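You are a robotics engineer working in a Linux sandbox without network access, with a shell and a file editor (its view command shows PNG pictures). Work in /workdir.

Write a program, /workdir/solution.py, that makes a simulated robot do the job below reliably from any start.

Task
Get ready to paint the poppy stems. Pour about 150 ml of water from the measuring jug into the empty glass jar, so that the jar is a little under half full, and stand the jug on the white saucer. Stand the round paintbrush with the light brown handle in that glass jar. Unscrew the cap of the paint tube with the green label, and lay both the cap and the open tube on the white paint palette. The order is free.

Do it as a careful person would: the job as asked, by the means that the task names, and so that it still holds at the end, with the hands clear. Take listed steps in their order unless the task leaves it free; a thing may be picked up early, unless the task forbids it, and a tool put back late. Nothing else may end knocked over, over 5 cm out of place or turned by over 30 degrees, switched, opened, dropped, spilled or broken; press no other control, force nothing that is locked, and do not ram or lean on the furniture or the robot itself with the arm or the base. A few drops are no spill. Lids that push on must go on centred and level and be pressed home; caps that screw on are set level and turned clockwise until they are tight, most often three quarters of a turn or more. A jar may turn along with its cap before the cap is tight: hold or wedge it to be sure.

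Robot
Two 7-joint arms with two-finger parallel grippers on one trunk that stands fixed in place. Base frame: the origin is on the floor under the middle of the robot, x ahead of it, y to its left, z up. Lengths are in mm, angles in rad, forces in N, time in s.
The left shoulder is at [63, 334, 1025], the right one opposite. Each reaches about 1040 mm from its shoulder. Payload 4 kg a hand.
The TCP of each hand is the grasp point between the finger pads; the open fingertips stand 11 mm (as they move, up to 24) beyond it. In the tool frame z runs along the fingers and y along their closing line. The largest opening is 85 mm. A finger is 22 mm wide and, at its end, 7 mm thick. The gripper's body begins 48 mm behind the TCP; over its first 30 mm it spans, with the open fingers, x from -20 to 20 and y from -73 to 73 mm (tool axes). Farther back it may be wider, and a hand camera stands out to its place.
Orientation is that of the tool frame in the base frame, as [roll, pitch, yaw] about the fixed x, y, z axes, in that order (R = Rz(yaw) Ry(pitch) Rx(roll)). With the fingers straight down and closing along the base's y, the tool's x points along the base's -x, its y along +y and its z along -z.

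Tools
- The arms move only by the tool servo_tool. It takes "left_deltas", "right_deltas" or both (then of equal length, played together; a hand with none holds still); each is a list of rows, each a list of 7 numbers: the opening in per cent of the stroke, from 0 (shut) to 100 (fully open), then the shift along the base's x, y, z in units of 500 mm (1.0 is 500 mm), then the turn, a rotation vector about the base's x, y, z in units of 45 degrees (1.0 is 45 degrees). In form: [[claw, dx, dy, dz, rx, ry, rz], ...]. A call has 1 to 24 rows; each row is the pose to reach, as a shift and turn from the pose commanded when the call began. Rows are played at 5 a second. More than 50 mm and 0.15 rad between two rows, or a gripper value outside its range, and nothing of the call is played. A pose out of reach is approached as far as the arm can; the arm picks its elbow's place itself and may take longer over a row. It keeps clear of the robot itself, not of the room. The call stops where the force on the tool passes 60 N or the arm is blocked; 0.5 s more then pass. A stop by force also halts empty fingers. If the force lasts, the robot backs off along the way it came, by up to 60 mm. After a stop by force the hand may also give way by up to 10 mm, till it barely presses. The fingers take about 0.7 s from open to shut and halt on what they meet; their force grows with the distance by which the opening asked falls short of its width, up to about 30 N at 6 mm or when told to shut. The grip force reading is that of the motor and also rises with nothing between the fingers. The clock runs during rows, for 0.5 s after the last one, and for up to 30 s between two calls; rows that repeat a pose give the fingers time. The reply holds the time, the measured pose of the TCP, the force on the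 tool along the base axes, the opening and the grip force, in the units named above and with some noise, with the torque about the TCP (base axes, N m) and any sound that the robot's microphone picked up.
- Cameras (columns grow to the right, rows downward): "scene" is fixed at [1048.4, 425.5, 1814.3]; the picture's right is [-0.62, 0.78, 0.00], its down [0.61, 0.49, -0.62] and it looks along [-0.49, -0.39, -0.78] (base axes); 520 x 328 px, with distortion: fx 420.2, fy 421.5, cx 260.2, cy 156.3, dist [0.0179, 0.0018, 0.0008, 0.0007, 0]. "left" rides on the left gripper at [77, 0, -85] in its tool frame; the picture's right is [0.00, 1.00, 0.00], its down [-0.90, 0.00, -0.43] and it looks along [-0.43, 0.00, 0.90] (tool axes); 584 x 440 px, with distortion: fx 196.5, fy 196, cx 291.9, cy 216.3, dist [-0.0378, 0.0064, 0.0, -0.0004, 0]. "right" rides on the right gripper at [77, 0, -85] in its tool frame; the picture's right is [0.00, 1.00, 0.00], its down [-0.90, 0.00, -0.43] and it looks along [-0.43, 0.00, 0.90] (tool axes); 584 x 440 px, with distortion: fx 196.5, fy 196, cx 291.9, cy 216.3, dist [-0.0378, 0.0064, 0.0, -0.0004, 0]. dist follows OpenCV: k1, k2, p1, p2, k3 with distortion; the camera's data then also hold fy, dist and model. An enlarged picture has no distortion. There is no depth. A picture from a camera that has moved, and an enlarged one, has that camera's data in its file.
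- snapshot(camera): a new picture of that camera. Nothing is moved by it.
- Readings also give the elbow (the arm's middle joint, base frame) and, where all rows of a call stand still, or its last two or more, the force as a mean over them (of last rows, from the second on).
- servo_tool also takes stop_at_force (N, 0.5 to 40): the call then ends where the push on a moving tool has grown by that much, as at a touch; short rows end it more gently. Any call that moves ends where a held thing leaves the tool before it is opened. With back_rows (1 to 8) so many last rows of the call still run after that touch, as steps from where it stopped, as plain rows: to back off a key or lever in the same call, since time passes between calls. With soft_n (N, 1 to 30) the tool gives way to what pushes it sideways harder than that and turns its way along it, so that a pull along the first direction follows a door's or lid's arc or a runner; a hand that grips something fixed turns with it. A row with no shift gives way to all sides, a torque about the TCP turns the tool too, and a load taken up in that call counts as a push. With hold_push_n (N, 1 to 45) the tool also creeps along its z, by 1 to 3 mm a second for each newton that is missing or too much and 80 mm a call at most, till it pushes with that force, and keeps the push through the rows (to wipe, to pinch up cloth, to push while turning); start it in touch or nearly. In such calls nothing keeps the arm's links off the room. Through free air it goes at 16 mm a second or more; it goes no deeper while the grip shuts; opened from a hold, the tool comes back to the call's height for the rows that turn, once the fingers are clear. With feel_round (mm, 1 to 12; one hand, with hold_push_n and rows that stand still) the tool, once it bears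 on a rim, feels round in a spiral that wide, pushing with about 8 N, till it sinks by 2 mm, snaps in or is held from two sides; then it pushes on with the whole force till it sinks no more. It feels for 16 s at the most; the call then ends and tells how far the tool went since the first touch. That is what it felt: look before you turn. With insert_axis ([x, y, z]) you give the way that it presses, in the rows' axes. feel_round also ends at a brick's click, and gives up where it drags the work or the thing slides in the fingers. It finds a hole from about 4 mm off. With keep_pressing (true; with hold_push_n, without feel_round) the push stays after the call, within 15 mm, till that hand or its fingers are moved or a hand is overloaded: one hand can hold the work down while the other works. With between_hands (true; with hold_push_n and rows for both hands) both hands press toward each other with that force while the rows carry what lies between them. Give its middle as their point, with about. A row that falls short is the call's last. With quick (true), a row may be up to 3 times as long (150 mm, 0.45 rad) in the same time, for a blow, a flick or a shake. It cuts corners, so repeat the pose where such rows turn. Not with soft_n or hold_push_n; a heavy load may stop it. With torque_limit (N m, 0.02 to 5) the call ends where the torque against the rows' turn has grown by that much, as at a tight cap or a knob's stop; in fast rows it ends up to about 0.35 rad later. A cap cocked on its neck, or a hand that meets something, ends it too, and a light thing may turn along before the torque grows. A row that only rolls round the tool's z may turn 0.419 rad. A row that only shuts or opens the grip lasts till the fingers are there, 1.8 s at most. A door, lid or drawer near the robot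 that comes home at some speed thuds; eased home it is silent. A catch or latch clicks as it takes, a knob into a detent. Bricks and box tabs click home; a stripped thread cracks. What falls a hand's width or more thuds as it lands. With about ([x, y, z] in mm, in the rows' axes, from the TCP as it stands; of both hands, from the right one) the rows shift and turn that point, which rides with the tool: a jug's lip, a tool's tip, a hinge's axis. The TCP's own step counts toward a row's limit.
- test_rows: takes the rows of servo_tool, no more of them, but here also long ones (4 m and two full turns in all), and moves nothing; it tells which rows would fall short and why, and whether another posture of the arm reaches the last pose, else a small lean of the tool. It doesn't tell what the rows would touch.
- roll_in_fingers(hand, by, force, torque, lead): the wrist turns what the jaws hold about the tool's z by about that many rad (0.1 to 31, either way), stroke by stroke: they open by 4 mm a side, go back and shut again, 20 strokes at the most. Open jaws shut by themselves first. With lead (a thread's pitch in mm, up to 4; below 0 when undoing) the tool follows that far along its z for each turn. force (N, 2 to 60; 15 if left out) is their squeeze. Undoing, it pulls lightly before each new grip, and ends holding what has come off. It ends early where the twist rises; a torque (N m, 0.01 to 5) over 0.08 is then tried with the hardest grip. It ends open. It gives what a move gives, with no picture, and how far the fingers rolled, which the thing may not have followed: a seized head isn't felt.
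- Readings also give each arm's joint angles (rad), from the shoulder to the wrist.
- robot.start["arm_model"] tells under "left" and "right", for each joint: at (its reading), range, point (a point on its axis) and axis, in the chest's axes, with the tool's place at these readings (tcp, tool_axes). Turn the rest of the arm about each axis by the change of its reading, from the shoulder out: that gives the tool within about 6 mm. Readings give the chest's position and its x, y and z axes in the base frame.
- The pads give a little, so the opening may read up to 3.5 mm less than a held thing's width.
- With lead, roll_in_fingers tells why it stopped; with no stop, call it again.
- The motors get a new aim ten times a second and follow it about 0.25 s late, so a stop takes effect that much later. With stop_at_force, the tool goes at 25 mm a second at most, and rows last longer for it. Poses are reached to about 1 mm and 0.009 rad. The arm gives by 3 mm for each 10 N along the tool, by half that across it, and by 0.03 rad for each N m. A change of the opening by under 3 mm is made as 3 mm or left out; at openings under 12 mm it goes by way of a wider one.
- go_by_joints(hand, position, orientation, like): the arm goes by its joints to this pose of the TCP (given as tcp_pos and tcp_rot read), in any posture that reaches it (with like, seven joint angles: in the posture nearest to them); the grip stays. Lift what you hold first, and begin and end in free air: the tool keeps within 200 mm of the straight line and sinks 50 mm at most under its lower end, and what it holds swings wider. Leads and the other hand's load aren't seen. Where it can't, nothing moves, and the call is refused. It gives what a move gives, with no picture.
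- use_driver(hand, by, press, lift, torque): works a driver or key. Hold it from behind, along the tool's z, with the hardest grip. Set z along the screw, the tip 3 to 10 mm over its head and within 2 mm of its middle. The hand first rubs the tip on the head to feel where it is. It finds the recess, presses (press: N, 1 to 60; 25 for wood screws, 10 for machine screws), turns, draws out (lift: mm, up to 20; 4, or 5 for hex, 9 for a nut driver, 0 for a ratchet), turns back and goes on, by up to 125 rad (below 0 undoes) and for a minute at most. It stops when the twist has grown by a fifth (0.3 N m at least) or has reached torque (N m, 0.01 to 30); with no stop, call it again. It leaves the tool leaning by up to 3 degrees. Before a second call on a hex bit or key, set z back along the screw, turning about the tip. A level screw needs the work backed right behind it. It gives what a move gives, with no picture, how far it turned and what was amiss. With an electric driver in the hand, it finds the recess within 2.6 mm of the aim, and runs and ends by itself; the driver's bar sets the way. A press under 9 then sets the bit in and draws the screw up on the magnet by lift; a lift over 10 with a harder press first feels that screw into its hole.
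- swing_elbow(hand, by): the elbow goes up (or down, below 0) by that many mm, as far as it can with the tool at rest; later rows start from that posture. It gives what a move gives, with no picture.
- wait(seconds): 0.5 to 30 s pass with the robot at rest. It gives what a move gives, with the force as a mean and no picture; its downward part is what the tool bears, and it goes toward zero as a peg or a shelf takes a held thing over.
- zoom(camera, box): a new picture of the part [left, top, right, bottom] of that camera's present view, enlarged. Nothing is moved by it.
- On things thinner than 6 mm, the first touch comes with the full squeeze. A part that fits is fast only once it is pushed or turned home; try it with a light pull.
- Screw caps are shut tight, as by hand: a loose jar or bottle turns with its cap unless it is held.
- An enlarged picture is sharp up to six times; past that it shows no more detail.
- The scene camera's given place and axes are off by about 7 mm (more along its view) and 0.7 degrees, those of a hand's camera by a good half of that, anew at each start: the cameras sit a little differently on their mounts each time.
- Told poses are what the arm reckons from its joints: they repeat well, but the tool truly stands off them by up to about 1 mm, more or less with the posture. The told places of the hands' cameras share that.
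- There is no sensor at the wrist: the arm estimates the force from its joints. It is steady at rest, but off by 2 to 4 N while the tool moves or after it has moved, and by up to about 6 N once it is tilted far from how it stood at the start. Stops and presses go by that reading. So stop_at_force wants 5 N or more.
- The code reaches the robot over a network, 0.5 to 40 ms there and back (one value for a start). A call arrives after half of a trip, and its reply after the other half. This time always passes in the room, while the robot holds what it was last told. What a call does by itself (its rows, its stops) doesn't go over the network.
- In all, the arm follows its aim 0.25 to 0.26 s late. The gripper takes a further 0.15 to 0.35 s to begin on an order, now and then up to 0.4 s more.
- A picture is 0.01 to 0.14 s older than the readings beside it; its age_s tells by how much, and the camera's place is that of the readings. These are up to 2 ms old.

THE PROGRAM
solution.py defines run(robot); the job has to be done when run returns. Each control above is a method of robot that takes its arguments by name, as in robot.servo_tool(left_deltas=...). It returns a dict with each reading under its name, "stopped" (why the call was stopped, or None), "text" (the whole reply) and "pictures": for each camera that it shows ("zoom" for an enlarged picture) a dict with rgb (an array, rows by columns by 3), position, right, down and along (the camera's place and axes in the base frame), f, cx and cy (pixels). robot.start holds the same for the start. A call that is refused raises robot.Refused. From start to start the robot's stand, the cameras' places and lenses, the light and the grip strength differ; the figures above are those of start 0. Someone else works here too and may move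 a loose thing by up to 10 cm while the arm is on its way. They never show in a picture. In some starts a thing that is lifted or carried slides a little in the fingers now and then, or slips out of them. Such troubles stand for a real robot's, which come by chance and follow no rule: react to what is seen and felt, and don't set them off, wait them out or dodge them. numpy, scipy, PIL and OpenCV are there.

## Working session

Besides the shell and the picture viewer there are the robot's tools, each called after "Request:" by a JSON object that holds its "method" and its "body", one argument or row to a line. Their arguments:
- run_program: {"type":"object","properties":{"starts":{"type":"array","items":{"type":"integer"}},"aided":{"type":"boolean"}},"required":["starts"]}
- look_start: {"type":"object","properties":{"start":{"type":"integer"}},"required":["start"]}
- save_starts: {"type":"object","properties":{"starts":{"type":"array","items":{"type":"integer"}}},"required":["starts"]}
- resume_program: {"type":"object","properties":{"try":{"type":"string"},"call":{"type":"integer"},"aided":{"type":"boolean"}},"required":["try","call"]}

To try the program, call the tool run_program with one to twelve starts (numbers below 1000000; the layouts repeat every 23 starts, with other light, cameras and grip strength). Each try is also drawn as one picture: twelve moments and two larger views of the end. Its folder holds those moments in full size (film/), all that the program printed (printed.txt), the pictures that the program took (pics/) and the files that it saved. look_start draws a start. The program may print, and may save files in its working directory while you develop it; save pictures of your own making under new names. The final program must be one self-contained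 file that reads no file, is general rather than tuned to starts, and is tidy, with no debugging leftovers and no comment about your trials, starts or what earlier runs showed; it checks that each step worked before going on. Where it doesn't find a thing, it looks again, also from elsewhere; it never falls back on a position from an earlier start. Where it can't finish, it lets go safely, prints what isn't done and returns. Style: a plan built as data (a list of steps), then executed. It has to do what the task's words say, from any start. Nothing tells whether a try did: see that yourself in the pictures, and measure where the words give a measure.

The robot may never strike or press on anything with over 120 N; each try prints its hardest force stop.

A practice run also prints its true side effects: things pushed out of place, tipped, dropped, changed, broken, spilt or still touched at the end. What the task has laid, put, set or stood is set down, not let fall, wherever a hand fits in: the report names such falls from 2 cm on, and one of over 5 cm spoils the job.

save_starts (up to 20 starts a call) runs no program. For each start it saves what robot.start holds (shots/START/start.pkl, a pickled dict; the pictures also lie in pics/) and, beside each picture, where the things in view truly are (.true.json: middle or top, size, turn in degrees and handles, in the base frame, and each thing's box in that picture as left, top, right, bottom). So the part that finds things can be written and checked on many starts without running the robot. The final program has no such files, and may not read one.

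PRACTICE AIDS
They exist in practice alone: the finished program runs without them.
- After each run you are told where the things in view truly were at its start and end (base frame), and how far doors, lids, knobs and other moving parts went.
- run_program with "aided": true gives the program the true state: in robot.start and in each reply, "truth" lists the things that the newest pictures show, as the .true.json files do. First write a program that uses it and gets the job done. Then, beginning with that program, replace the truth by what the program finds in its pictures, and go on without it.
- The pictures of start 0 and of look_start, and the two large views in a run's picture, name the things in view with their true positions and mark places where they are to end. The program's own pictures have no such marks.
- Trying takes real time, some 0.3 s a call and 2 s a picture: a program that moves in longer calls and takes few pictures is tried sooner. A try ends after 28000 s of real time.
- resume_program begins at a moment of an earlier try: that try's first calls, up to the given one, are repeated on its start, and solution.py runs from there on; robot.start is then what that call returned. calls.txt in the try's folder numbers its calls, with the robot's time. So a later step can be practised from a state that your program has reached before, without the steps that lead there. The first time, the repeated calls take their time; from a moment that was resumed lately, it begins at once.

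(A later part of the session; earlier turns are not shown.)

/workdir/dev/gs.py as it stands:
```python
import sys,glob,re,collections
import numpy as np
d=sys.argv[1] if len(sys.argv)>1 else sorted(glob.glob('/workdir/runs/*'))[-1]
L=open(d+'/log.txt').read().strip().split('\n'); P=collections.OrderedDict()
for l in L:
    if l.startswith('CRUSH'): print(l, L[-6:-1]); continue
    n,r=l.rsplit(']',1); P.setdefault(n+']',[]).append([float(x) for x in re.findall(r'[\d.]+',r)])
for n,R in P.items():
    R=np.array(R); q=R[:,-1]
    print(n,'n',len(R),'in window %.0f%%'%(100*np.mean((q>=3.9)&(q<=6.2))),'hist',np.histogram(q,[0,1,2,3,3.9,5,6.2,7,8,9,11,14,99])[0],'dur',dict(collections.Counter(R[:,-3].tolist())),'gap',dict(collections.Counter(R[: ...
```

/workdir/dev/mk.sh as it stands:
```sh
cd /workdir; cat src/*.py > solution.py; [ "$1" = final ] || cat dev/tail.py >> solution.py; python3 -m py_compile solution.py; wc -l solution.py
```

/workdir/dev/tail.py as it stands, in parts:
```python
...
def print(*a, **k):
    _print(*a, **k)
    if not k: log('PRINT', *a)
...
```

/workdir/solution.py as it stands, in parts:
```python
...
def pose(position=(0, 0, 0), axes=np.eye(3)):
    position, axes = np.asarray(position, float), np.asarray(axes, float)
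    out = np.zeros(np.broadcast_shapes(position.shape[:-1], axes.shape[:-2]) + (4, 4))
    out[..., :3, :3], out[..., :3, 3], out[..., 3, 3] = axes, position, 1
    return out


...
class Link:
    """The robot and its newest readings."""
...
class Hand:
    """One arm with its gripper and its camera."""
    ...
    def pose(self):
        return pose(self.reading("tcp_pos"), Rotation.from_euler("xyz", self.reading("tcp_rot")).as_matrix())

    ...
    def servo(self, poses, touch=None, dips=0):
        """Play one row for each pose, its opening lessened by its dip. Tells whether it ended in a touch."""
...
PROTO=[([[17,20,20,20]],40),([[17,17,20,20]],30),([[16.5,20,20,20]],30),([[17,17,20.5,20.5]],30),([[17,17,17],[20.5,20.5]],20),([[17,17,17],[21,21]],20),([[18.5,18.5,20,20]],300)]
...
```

Request:
{"method": "resume_program", "body": {
  "try": "055_start79135",
  "call": 114
}}

```text
start 79135: the program crashed; ended at 326 s after 50 calls; force stops 0; side effects: tube green is still touched; picture: runs/060_start79135/film.png
truly, at the start (base frame, mm): measuring jug middle [530.0, -295.0, 822.0], turned -90.0 degrees; glass jar middle [590.0, -160.0, 802.0], turned -90.0 degrees; saucer middle [730.0, -410.0, 760.0], turned -90.0 degrees; round paintbrush middle [528.0, -26.0, 769.0], turned 168.0 degrees; sap green paint tube middle [461.0, -143.0, 757.0], turned 1.0 degrees; paint palette middle [467.0, 366.0, 765.0], turned -84.0 degrees; poppy page middle [539.0, 69.0, 765.0], turned to -0.0 degrees (shut 0.0, open 160.0); sketchbook middle [533.0, 80.0, 761.0], turned -61.0 degrees; palette lid middle [466.0, 362.0, 754.0], turned -84.0 degrees; tube cap middle [460.0, -104.0, 759.0], turned 1.0 degrees; terracotta water pot middle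 [695.0, 280.0, 795.0], turned -90.0 degrees; violet paint tube middle [712.0, 175.0, 760.0], turned 6.0 degrees; tube cap middle [709.0, 213.0, 762.0], turned 6.0 degrees; cobalt blue paint tube middle [739.0, 178.0, 765.0], turned -41.0 degrees; mauve paint tube middle [748.0, 155.0, 767.0], turned -51.0 degrees
truly, at the end (base frame, mm): measuring jug middle [717.0, -400.0, 834.0], turned 137.0 degrees; glass jar middle [590.0, -160.0, 802.0], turned -90.0 degrees; saucer middle [729.0, -411.0, 760.0], turned -89.0 degrees; round paintbrush middle [528.0, -26.0, 769.0], turned 168.0 degrees; sap green paint tube middle [460.0, -148.0, 757.0], turned 1.0 degrees; paint palette middle [467.0, 366.0, 765.0], turned -84.0 degrees; tube cap middle [459.0, -110.0, 759.0], turned 1.0 degrees; poppy page middle [539.0, 69.0, 765.0], turned to -0.0 degrees (shut 0.0, open 160.0); sketchbook middle [533.0, 80.0, 761.0], turned -61.0 degrees; poppy study card middle [700.0, -230.0, 750.0], turned -86.0 degrees; palette lid middle [466.0, 362.0, 754.0], turned -84.0 degrees; deep yellow paint tube middle [757.0, 77.0, 755.0], turned -75.0 degrees; orange paint tube middle [737.0, 105.0, 754.0], turned -82.0 degrees; lemon yellow paint tube middle [752.0, 94.0, 757.0], turned -80.0 degrees; blank watercolour card middle [830.0, -240.0, 750.0], turned -93.0 degrees; tube cap middle [754.0, 133.0, 760.0], turned 97.0 degrees
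truly, parts that move: poppy page turns from 0 (shut) to 160 (open) degrees: -0 at the start, -0 to -0 on the way, -0 at the end
Traceback (most recent call last):
  File "solution.py", line 1403, in run
    h.opening = 26; h.servo([pose(4 * Z) @ grasp] * 3); h.opening = 17; h.servo([grasp] * 3); zeros = 0
                                                                        ~~~~~~~^^^^^^^^^^^^^
  File "solution.py", line 667, in servo
    raise Failed(stopped.split(";")[0])
<run_path>.Failed: stopped in row 3 (right hand): the held thing left the tool
```

```bash
cd /workdir; cat runs/060_start79135/log.txt | cut -d']' -f3 | tr '\n' '|'; echo; ls runs | sed 's/_start.*//' | uniq -c | tr '\n' ' '
```

```text
 1.7s 19.6/8.3 | 1.3s 20.0/0.2 | 1.4s 20.0/0.2 | 1.3s 20.0/0.3 | 1.4s 20.0/0.1 | 1.4s 20.0/0.1 | 1.3s 20.0/0.1 | 1.4s 20.0/0.0 | 1.3s 20.0/0.1 | 1.3s 20.0/0.1 | 1.3s 19.6/0.1 | 1.3s 19.6/0.0 | 1.4s 19.6/0.0 | 1.3s 20.4/0.1 | 1.4s 20.4/0.2 | 1.3s 20.4/0.1 | 1.4s 20.4/0.1 | 1.3s 20.4/0.0 | 1.3s 20.4/0.1 |
      1 003       1 004       1 005       1 006       4 007       1 008       1 009       1 010       1 011       1 012       1 013       6 014       1 015       1 016       1 017       1 018       1 019       1 020       8 021       1 022       1 023       1 024       1 025       1 026       2 027       1 028       1 029       1 030       1 031       2 032       6 033      10 034       3 035       4 036       4 037       4 038       4 039       3 040       3 041       4 042      12 043      12 044       3 045      12 046       1 047       1 048       1 049       1 050       1 051       6 052       4 053      12 054      12 055       1 056       1 057       1 058       1 059       1 060 
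```

```bash
cd /workdir; cat > dev/x_grip.py <<'E'
def run(robot):
    link = Link(robot); out = open('log.txt', 'w')
    h = Hand.__new__(Hand); h.link, h.side = link, 'right'; h.opening = h.gap
    grasp = h.pose; zeros = 0
    def go(rises, asks):
        h.opening = 0
        try: h.servo([pose(z * Z) @ grasp for z in rises], dips=[-a for a in asks])
        except Failed as e: print('#', e, file=out)
    for name, n in PROTO:
        for k in range(n):
            go([4] * 3, [26] * 3); t0 = link.readings['t']; r = ''
            for asks in name:
                go(np.linspace(3, 0, len(asks)) if asks is name[0] else [0.0] * len(asks), asks)
                r += f"{link.readings['t'] - t0:.1f}s {h.gap}/{h.squeeze} "; t0 = link.readings['t']
            print(name, r, file=out, flush=True)
            zeros = zeros + 1 if h.squeeze < 0.5 else 0
            if zeros >= 4:
                go([4] * 3, [26] * 3); go([0] * 3, [26] * 3); go([0] * 3, [17] * 3); zeros = 0
                if h.gap < 18.5: print('CRUSHED', h.gap, h.squeeze, file=out, flush=True); return
E
sed -i "s/^for l in L:/for l in L:\n    if l.startswith('#'): print(l); continue/" dev/gs.py
(cat src/*.py; echo "PROTO=[([[17,17,20,20]],30),([[17,17,20.5,20.5]],30),([[17,17,21,21]],30),([[17,17,17],[20.5,20.5]],20),([[17,17,17],[21,21]],20),([[18.5,18.5,20,20]],300)]"; cat dev/x_grip.py) > solution.py
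```

```text
(no output)
```

Request:
{"method": "resume_program", "body": {
  "try": "055_start79135",
  "call": 114
}}

```text
start 79135: the program ran to its end; ended at 1421 s after 912 calls; force stops 0; side effects: tube green is still touched; picture: runs/061_start79135/film.png
truly, at the start (base frame, mm): measuring jug middle [530.0, -295.0, 822.0], turned -90.0 degrees; glass jar middle [590.0, -160.0, 802.0], turned -90.0 degrees; saucer middle [730.0, -410.0, 760.0], turned -90.0 degrees; round paintbrush middle [528.0, -26.0, 769.0], turned 168.0 degrees; sap green paint tube middle [461.0, -143.0, 757.0], turned 1.0 degrees; paint palette middle [467.0, 366.0, 765.0], turned -84.0 degrees; poppy page middle [539.0, 69.0, 765.0], turned to -0.0 degrees (shut 0.0, open 160.0); sketchbook middle [533.0, 80.0, 761.0], turned -61.0 degrees; palette lid middle [466.0, 362.0, 754.0], turned -84.0 degrees; tube cap middle [460.0, -104.0, 759.0], turned 1.0 degrees; terracotta water pot middle [695.0, 280.0, 795.0], turned -90.0 degrees; violet paint tube middle [712.0, 175.0, 760.0], turned 6.0 degrees; tube cap middle [709.0, 213.0, 762.0], turned 6.0 degrees; cobalt blue paint tube middle [739.0, 178.0, 765.0], turned -41.0 degrees; mauve paint tube middle [748.0, 155.0, 767.0], turned -51.0 degrees
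truly, at the end (base frame, mm): measuring jug middle [717.0, -400.0, 834.0], turned 137.0 degrees; glass jar middle [590.0, -160.0, 802.0], turned -90.0 degrees; saucer middle [729.0, -411.0, 760.0], turned -89.0 degrees; round paintbrush middle [525.0, -20.0, 770.0], turned 166.0 degrees; sap green paint tube middle [460.0, -128.0, 756.0], turned 3.0 degrees; paint palette middle [467.0, 366.0, 765.0], turned -84.0 degrees; tube cap middle [458.0, -90.0, 762.0], turned 3.0 degrees; poppy page middle [539.0, 74.0, 765.0], turned to -0.0 degrees (shut 0.0, open 160.0); sketchbook middle [533.0, 85.0, 761.0], turned -63.0 degrees; poppy study card middle [700.0, -230.0, 750.0], turned -86.0 degrees; palette lid middle [466.0, 362.0, 754.0], turned -84.0 degrees; deep yellow paint tube middle [757.0, 77.0, 755.0], turned -75.0 degrees; orange paint tube middle [737.0, 105.0, 754.0], turned -82.0 degrees; lemon yellow paint tube middle [752.0, 94.0, 757.0], turned -80.0 degrees; blank watercolour card middle [830.0, -240.0, 750.0], turned -93.0 degrees; tube cap middle [754.0, 133.0, 760.0], turned 97.0 degrees
truly, parts that move: poppy page turns from 0 (shut) to 160 (open) degrees: -0 at the start, -0 to -0 on the way, -0 at the end
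```

```bash
cd /workdir; python3 dev/gs.py; grep -n '17, 17' runs/061_start79135/log.txt | cut -d']' -f3- | tr '\n' '|' | fold -w 220; grep '18.5' runs/061_start79135/log.txt | cut -d']' -f3- | tr '\n' '|' | fold -w 220
```

```text
[[17, 17, 20, 20]] n 30 in window 0% hist [ 1  0  0  0  0  0  0 10 18  1  0  0] dur {1.7: 1, 1.3: 20, 1.4: 7, 1.5: 1, 1.8: 1} gap {19.6: 21, 20.0: 9}
[[17, 17, 20.5, 20.5]] n 30 in window 0% hist [ 6  0  0  0  0  0  1  7 12  4  0  0] dur {1.3: 15, 1.4: 10, 1.9: 2, 1.8: 3} gap {20.0: 17, 20.8: 4, 19.6: 7, 20.4: 2}
[[17, 17, 21, 21]] n 30 in window 0% hist [25  0  0  0  0  0  0  1  3  1  0  0] dur {1.3: 1, 1.9: 14, 2.0: 4, 1.8: 6, 1.4: 2, 1.5: 2, 2.2: 1} gap {20.8: 3, 22.0: 17, 21.2: 1, 19.6: 5, 22.4: 4}
[[17, 17, 17], [20.5, 20.5]] n 20 in window 0% hist [ 0  0  0  0  0  0  0 13  7  0  0  0] dur {0.9: 20} gap {19.6: 13, 20.0: 7}
[[17, 17, 17], [21, 21]] n 20 in window 0% hist [9 0 0 0 0 0 0 7 3 1 0 0] dur {1.0: 1, 0.9: 10, 1.5: 2, 1.6: 1, 1.4: 6} gap {22.4: 3, 22.0: 6, 20.0: 11}
[[18.5, 18.5, 20, 20]] n 300 in window 57% hist [ 26  16  24  36 120  47  22   9   0   0   0   0] dur {1.3: 164, 1.9: 13, 1.8: 31, 1.4: 90, 1.5: 2} gap {20.0: 121, 20.4: 160, 20.8: 19}
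 1.7s 19.6/8.3 | 1.3s 19.6/7.7 | 1.4s 19.6/8.4 | 1.4s 19.6/7.5 | 1.3s 19.6/8.2 | 1.3s 19.6/8.1 | 1.4s 19.6/7.7 | 1.3s 19.6/8.0 | 1.3s 19.6/7.2 | 1.3s 19.6/9.0 | 1.4s 19.6/8.8 | 1.3s 19.6/7.8 | 1.3s 19.6/8.2 | 1.3s 19.6/7
.9 | 1.3s 19.6/8.2 | 1.3s 19.6/8.3 | 1.3s 19.6/8.4 | 1.4s 20.0/7.7 | 1.3s 19.6/7.1 | 1.3s 19.6/7.8 | 1.4s 19.6/8.1 | 1.3s 19.6/8.1 | 1.3s 20.0/8.1 | 1.5s 20.0/8.0 | 1.3s 20.0/8.4 | 1.3s 20.0/7.9 | 1.3s 20.0/8.5 | 1.4s 20
.0/8.5 | 1.3s 20.0/8.3 | 1.8s 20.0/0.4 | 1.3s 20.0/8.4 | 1.4s 20.0/8.6 | 1.3s 20.0/8.1 | 1.4s 20.0/8.5 | 1.9s 20.8/0.2 | 1.3s 19.6/8.6 | 1.4s 20.4/0.1 | 1.3s 19.6/9.4 | 1.8s 20.4/0.1 | 1.4s 19.6/6.9 | 1.9s 20.8/0.1 | 1.3
s 20.0/8.8 | 1.3s 20.0/8.8 | 1.4s 20.0/7.5 | 1.3s 20.8/0.0 | 1.3s 19.6/9.5 | 1.4s 20.0/8.4 | 1.3s 19.6/8.6 | 1.8s 20.8/0.2 | 1.4s 20.0/9.0 | 1.3s 20.0/9.3 | 1.3s 19.6/7.4 | 1.4s 20.0/8.7 | 1.3s 20.0/7.1 | 1.3s 20.0/7.6 |
 1.4s 20.0/7.4 | 1.3s 20.0/8.0 | 1.8s 20.0/8.3 | 1.4s 20.0/7.0 | 1.3s 19.6/7.5 | 1.3s 20.8/0.1 | 1.9s 22.0/0.0 | 1.9s 22.0/0.1 | 2.0s 22.0/0.2 | 1.9s 20.8/0.0 | 1.8s 21.2/0.0 | 2.0s 22.0/0.1 | 1.9s 22.0/0.1 | 1.4s 19.6/8
.2 | 1.9s 22.0/0.1 | 1.9s 22.0/0.0 | 1.5s 19.6/7.9 | 1.8s 22.4/0.1 | 1.9s 20.8/0.0 | 1.9s 22.0/0.0 | 1.9s 22.0/0.0 | 1.9s 19.6/9.5 | 1.8s 22.0/0.1 | 2.2s 22.0/0.2 | 1.8s 22.0/0.0 | 1.8s 22.0/0.0 | 1.9s 22.0/0.0 | 1.9s 22
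.0/0.1 | 1.4s 19.6/8.4 | 1.9s 22.4/0.0 | 1.8s 22.0/0.1 | 1.5s 19.6/8.0 | 2.0s 22.4/0.0 | 1.9s 22.4/0.0 | 2.0s 22.0/0.1 |] 1.2s 19.6/8.1 0.9s 19.6/7.6 |] 1.1s 20.0/8.2 0.9s 20.0/7.8 |] 1.2s 19.6/7.7 0.9s 19.6/7.6 |] 1.2s 
19.6/8.4 0.9s 19.6/7.7 |] 1.1s 20.0/8.2 0.9s 19.6/7.9 |] 1.2s 20.0/8.7 0.9s 20.0/8.2 |] 1.1s 19.6/7.6 0.9s 19.6/7.1 |] 1.1s 20.0/7.9 0.9s 19.6/8.5 |] 1.1s 19.6/7.5 0.9s 19.6/7.8 |] 1.6s 20.0/8.7 0.9s 20.0/8.2 |] 1.1s 19.
6/7.9 0.9s 19.6/8.8 |] 1.1s 19.6/8.4 0.9s 20.0/7.4 |] 1.1s 19.6/7.8 0.9s 19.6/8.6 |] 1.1s 20.0/8.2 0.9s 20.0/8.4 |] 1.1s 20.0/7.9 0.9s 20.0/7.9 |] 1.1s 19.6/8.1 0.9s 19.6/7.5 |] 1.1s 20.0/7.9 0.9s 20.0/7.5 |] 1.1s 20.0/8
.3 0.9s 19.6/8.1 |] 1.1s 19.6/7.9 0.9s 19.6/7.3 |] 1.1s 19.6/7.7 0.9s 19.6/7.9 |] 1.1s 19.6/8.0 1.0s 22.4/0.3 |] 1.1s 19.6/7.7 0.9s 22.0/0.0 |] 1.1s 20.0/8.1 1.5s 20.0/7.0 |] 1.1s 19.6/8.2 1.5s 22.0/0.1 |] 1.1s 19.6/7.9 
1.6s 20.0/8.0 |] 1.1s 20.0/7.7 1.4s 22.0/0.1 |] 1.1s 19.6/8.4 1.4s 22.0/0.5 |] 1.1s 19.6/7.8 1.4s 22.0/0.0 |] 1.1s 20.0/8.3 0.9s 20.0/7.8 |] 1.1s 20.0/7.9 0.9s 20.0/7.9 |] 1.1s 20.0/8.4 0.9s 20.0/7.8 |] 1.1s 20.0/8.1 0.9
s 20.0/8.6 |] 1.1s 20.0/7.9 1.4s 22.4/0.1 |] 1.1s 19.6/7.4 1.4s 22.0/0.1 |] 1.1s 20.0/8.3 1.4s 22.4/0.4 |] 1.1s 20.0/8.0 0.9s 20.0/7.8 |] 1.1s 20.0/7.9 0.9s 20.0/8.0 |] 1.6s 20.0/8.1 0.9s 20.0/9.3 |] 1.1s 20.0/7.7 0.9s 2
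0.0/7.2 |] 1.1s 20.0/7.2 0.9s 20.0/7.9 | 1.3s 20.0/5.1 | 1.9s 20.0/1.3 | 1.3s 20.0/6.0 | 1.8s 20.4/0.1 | 1.3s 20.0/5.0 | 1.3s 20.0/4.0 | 1.3s 20.0/4.2 | 1.3s 20.0/4.6 | 1.3s 20.0/4.0 | 1.3s 20.0/4.1 | 1.4s 20.4/0.2 | 1.4s 20.0/5.0 | 1.3s 20.0/3.8 | 1.3s 20.0/4
.6 | 1.4s 20.0/4.6 | 1.8s 20.4/0.0 | 1.3s 20.0/4.7 | 1.4s 20.0/4.3 | 1.3s 20.0/3.7 | 1.3s 20.0/4.2 | 1.9s 20.4/0.4 | 1.3s 20.0/5.4 | 1.3s 20.0/4.0 | 1.4s 20.0/4.5 | 1.3s 20.0/4.2 | 1.8s 20.4/0.1 | 1.4s 20.0/4.9 | 1.3s 20
.0/3.9 | 1.3s 20.0/3.7 | 1.4s 20.4/0.1 | 1.3s 20.0/5.2 | 1.8s 20.4/0.1 | 1.4s 20.0/4.8 | 1.3s 20.0/5.1 | 1.3s 20.0/4.4 | 1.9s 20.4/0.0 | 1.3s 20.0/4.8 | 1.3s 20.4/0.3 | 1.4s 20.0/5.3 | 1.8s 20.0/0.0 | 1.3s 20.0/1.5 | 1.4
s 20.0/2.0 | 1.8s 20.4/0.1 | 1.3s 20.0/4.4 | 1.4s 20.0/3.2 | 1.3s 20.0/3.9 | 1.3s 20.0/4.1 | 1.4s 20.0/4.0 | 1.3s 20.0/4.1 | 1.3s 20.0/4.1 | 1.9s 20.4/0.0 | 1.3s 20.0/4.9 | 1.3s 20.0/3.7 | 1.4s 20.0/3.9 | 1.3s 20.0/3.2 |
 1.4s 20.0/3.5 | 1.4s 20.0/4.5 | 1.8s 20.0/4.1 | 1.3s 20.0/4.5 | 1.4s 20.0/4.0 | 1.3s 20.0/4.1 | 1.3s 20.0/4.0 | 1.4s 20.0/3.6 | 1.8s 20.4/0.4 | 1.3s 20.0/4.4 | 1.4s 20.0/4.8 | 1.8s 20.4/0.4 | 1.3s 20.0/5.3 | 1.4s 20.0/4
.6 | 1.3s 20.0/4.1 | 1.3s 20.0/4.4 | 1.4s 20.0/3.5 | 1.3s 20.0/3.5 | 1.3s 20.0/3.9 | 1.4s 20.0/4.0 | 1.3s 20.0/3.3 | 1.3s 20.0/4.1 | 1.4s 20.0/4.2 | 1.3s 20.0/3.8 | 1.3s 20.0/4.7 | 1.4s 20.0/3.7 | 1.3s 20.0/3.8 | 1.3s 20
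.0/3.7 | 1.4s 20.0/3.7 | 1.3s 20.0/3.9 | 1.3s 20.0/4.2 | 1.4s 20.0/3.8 | 1.3s 20.0/3.7 | 1.3s 20.0/3.7 | 1.4s 20.4/0.2 | 1.3s 20.0/5.2 | 1.3s 20.0/4.7 | 1.4s 20.0/4.0 | 1.3s 20.0/3.9 | 1.3s 20.0/4.3 | 1.4s 20.0/3.9 | 1.3
s 20.0/4.0 | 1.3s 20.0/4.4 | 1.4s 20.0/3.8 | 1.3s 20.0/3.9 | 1.3s 20.0/4.4 | 1.5s 20.0/3.6 | 1.3s 20.0/3.9 | 1.3s 20.0/4.3 | 1.4s 20.0/4.6 | 1.3s 20.0/3.9 | 1.3s 20.0/4.5 | 1.4s 20.0/3.6 | 1.3s 20.0/3.6 | 1.3s 20.0/3.7 |
 1.4s 20.0/5.3 | 1.3s 20.4/2.1 | 1.3s 20.0/6.0 | 1.4s 20.4/0.1 | 1.3s 20.4/1.4 | 1.9s 20.0/0.6 | 1.4s 20.0/5.3 | 1.3s 20.0/4.8 | 1.3s 20.0/4.2 | 1.4s 20.0/4.3 | 1.3s 20.0/4.2 | 1.3s 20.0/4.3 | 1.4s 20.0/3.7 | 1.3s 20.0/4
.0 | 1.3s 20.4/4.3 | 1.4s 20.4/3.6 | 1.3s 20.4/4.3 | 1.3s 20.4/4.3 | 1.9s 20.4/1.9 | 1.8s 20.4/2.1 | 1.3s 20.0/6.5 | 1.4s 20.0/5.0 | 1.8s 20.4/0.3 | 1.8s 20.4/1.0 | 1.4s 20.4/1.8 | 1.3s 20.0/5.1 | 1.3s 20.0/4.8 | 1.4s 20
.4/4.3 | 1.3s 20.4/4.6 | 1.3s 20.4/1.8 | 1.9s 20.4/1.4 | 1.8s 20.4/1.7 | 1.3s 20.0/5.6 | 1.4s 20.0/4.2 | 1.3s 20.4/4.4 | 1.3s 20.0/3.6 | 1.4s 20.0/3.7 | 1.3s 20.4/0.1 | 1.3s 20.0/5.2 | 1.4s 20.4/4.5 | 1.3s 20.4/3.9 | 1.8
s 20.4/2.0 | 1.4s 20.0/5.9 | 1.3s 20.4/4.5 | 1.3s 20.4/3.6 | 1.4s 20.4/4.8 | 1.8s 20.4/0.1 | 1.3s 20.0/4.9 | 1.4s 20.4/5.0 | 1.3s 20.4/4.5 | 1.3s 20.4/3.6 | 1.4s 20.0/4.0 | 1.8s 20.4/2.7 | 1.3s 20.0/5.9 | 1.4s 20.4/4.5 |
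 1.3s 20.4/3.8 | 1.3s 20.0/4.1 | 1.4s 20.4/3.5 | 1.4s 20.4/4.1 | 1.3s 20.4/4.4 | 1.4s 20.4/4.2 | 1.3s 20.4/6.5 | 1.8s 20.4/0.7 | 1.3s 20.4/5.6 | 1.4s 20.4/4.1 | 1.8s 20.4/2.2 | 1.4s 20.4/6.0 | 1.4s 20.4/5.1 | 1.3s 20.4/3
.5 | 1.3s 20.4/4.4 | 1.3s 20.4/3.9 | 1.3s 20.4/4.2 | 1.3s 20.4/6.8 | 1.4s 20.4/4.7 | 1.3s 20.4/4.3 | 1.9s 20.4/2.4 | 1.3s 20.4/6.1 | 1.3s 20.4/5.0 | 1.4s 20.4/4.3 | 1.3s 20.4/1.3 | 1.3s 20.4/6.4 | 1.4s 20.4/5.1 | 1.3s 20
.4/4.3 | 1.8s 20.4/0.2 | 1.4s 20.4/5.3 | 1.3s 20.4/4.3 | 1.3s 20.4/4.0 | 1.4s 20.4/7.0 | 1.3s 20.4/4.0 | 1.3s 20.4/0.6 | 1.4s 20.4/5.1 | 1.8s 20.4/2.4 | 1.3s 20.4/6.3 | 1.4s 20.4/4.6 | 1.3s 20.4/4.2 | 1.8s 20.4/2.1 | 1.4
s 20.4/6.6 | 1.3s 20.4/5.5 | 1.8s 20.8/0.4 | 1.4s 20.4/4.9 | 1.3s 20.4/4.6 | 1.3s 20.4/3.0 | 1.4s 20.4/6.2 | 1.3s 20.4/4.9 | 1.3s 20.4/3.8 | 1.4s 20.4/6.9 | 1.3s 20.4/4.6 | 1.3s 20.4/2.7 | 1.4s 20.4/6.3 | 1.8s 20.4/2.5 |
 1.3s 20.4/6.3 | 1.4s 20.4/5.0 | 1.8s 20.4/2.6 | 1.3s 20.4/6.4 | 1.4s 20.4/4.3 | 1.3s 20.4/4.4 | 1.3s 20.4/6.3 | 1.4s 20.4/4.4 | 1.3s 20.4/4.0 | 1.3s 20.4/2.2 | 1.4s 20.4/6.2 | 1.3s 20.4/4.8 | 1.3s 20.4/5.0 | 1.4s 20.4/6
.8 | 1.3s 20.4/4.6 | 1.4s 20.8/1.1 | 1.9s 20.8/0.7 | 1.8s 20.4/1.1 | 1.4s 20.4/5.2 | 1.3s 20.4/5.4 | 1.8s 20.4/2.5 | 1.3s 20.4/6.1 | 1.4s 20.4/4.7 | 1.8s 20.8/2.3 | 1.4s 20.4/5.9 | 1.3s 20.4/4.8 | 1.3s 20.4/6.9 | 1.3s 20
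.4/4.9 | 1.9s 20.8/2.7 | 1.3s 20.4/5.9 | 1.4s 20.4/5.1 | 1.5s 20.4/7.5 | 1.3s 20.4/4.7 | 1.4s 20.4/6.8 | 1.3s 20.8/4.8 | 1.8s 20.8/2.6 | 1.9s 20.8/1.8 | 1.3s 20.4/5.8 | 1.3s 20.4/7.2 | 1.4s 20.8/4.7 | 1.8s 20.8/2.1 | 1.3
s 20.8/5.9 | 1.3s 20.4/7.2 | 1.4s 20.4/5.0 | 1.3s 20.4/7.1 | 1.4s 20.4/5.0 | 1.3s 20.4/2.2 | 1.3s 20.4/6.3 | 1.3s 20.8/1.3 | 1.3s 20.8/1.5 | 1.3s 20.4/5.3 | 1.4s 20.4/7.5 | 1.4s 20.4/5.2 | 1.3s 20.4/7.5 | 1.4s 20.4/4.6 |
 1.4s 20.8/2.6 | 1.3s 20.4/5.6 | 1.8s 20.8/2.6 | 1.4s 20.4/5.9 | 1.8s 20.4/2.4 | 1.9s 20.4/2.8 | 1.3s 20.4/6.5 | 1.3s 20.4/4.7 | 1.3s 20.4/6.8 | 1.4s 20.8/4.7 | 1.3s 20.8/2.4 | 1.3s 20.4/6.2 | 1.9s 20.8/1.1 | 1.3s 20.4/5
.6 | 1.3s 20.4/4.4 | 1.4s 20.4/7.5 | 1.3s 20.4/4.2 | 1.3s 20.4/7.1 | 1.4s 20.4/5.1 | 1.3s 20.4/6.5 | 1.3s 20.8/0.8 | 1.4s 20.4/4.8 | 1.3s 20.4/3.7 | 1.3s 20.4/4.2 | 1.4s 20.4/6.5 |
```

```bash
cd /workdir && bash dev/mk.sh final && cmp solution.py dev/final_v2.py && echo same && wc -l solution.py && grep -n "def pinch" -A45 src/e_robot.py && grep -n "GENTLE\|TUBE_WIDTH" src/*.py
```

```text
1385 solution.py
same
1385 solution.py
162:    def pinch(self, width, lightest, firmest):
163-        """Close on a soft thing with a light squeeze.
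164-
165-        An opening that stays under the thing's width is followed up with more force, so the
166-        fingers dip under it only for a moment, while the hand comes down its last millimetres.
167-        """
168-        grasp, dip = self.pose, 1.5
169-        for _ in range(14):
170-            self.opening = width + 6
171-            self.servo([pose(4 * Z) @ grasp] * 3)
172-            self.opening = width
173-            self.servo([pose(rise * Z) @ grasp for rise in (3, 2, 1, 0)], dips=(dip, dip, 0, 0))
174-            self.opening = self.gap
175-            if lightest <= self.squeeze <= firmest:
176-                return
177-            dip = np.clip(dip + (0.4 if self.squeeze < lightest else -0.4), 1, 3)
178-        raise Failed(f"no light grip came about: {self.squeeze} N at {self.gap} mm")
179-
180-    def take(self, thing, hold):
181-        self.load, self.hold, self.taken, self.width, self.secure = thing, hold, hold, self.gap, True
182-
183-    def has(self, thing):
184-        return self.load is thing and self.secure
185-
186-    def holds(self):
187-        return self.load is not None and self.gap > max(self.width - 5, self.width / 2) and self.squeeze > 0.9
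188-
189-    def check_load(self):
190-        if not self.holds():
191-            raise Failed(f"the {self.load.name} did not stay in the fingers")
192-
193-    @property
194-    def held(self):
195-        return self.pose @ self.hold
196-
197-    def follow(self, sightings, spread, slides=(0,), slack=0):
198-        """See how the load sits between the pads now, and note it if it has moved by more than the slack.
199-
200-        The fits begin at these slides down the pads.
201-        """
202-        self.check_load()
203-        score = lambda p: np.mean([shape.score(view, p) for view, shape in sightings])
204-        down = np.cross(self.pose[:3, 1], unit(np.cross(self.pose[:3, 1], Z)))
205-        found = max((fit(sightings, pose(slide * down) @ self.pose @ self.taken, spread, self.pose @ pose(12 * Z))
206-                     for slide in slides), key=score)
207-        if any(shape.score(view, found) < shape.least / 2 for view, shape in sightings):
src/h_tube.py:5:TUBE_LEAN, TUBE_WIDTH = 20, 20
src/h_tube.py:7:GENTLE = 3.9, 6.2     # the squeeze, in N, that holds the tube and presses no paint out
src/h_tube.py:21:    hand.pinch(TUBE_WIDTH, *GENTLE)
```

```bash
cd /workdir && ls runs | tail -30 && ls dev
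```

```text
054_start63
054_start64
054_start65
054_start66
054_start67
054_start68
054_start69
054_start70
054_start71
054_start72
054_start73
054_start74
055_start102468
055_start13579
055_start213579
055_start24680
055_start324680
055_start35791
055_start46802
055_start57913
055_start68024
055_start79135
055_start80246
055_start91357
056_start79135
057_start79135
058_start79135
059_start79135
060_start79135
061_start79135
b.sh
base.py
cal.py
e1.py
e10.py
e2.py
e3.py
e4.py
e5.py
e6.py
e7.py
e8.py
e9.py
ed.py
f1.py
f2.py
f3.py
final_v1.py
final_v2.py
fj.py
gj.py
gs.py
gx.py
gx2.py
gx3.py
gx4.py
gx5.py
held.pkl
kin.py
lg.sh
lib.py
mg.py
mk.sh
mont.py
rig.py
scen.py
sm.sh
start.py
t1.py
t10.py
t2.py
t3.py
t4.py
t5.py
t6.py
t7.py
t8.py
t9.py
tail.py
tools.py
undef.py
vol.py
x_dropcap.py
x_grip.py
x_probe.py
x_probe2.py
x_scen.py
```

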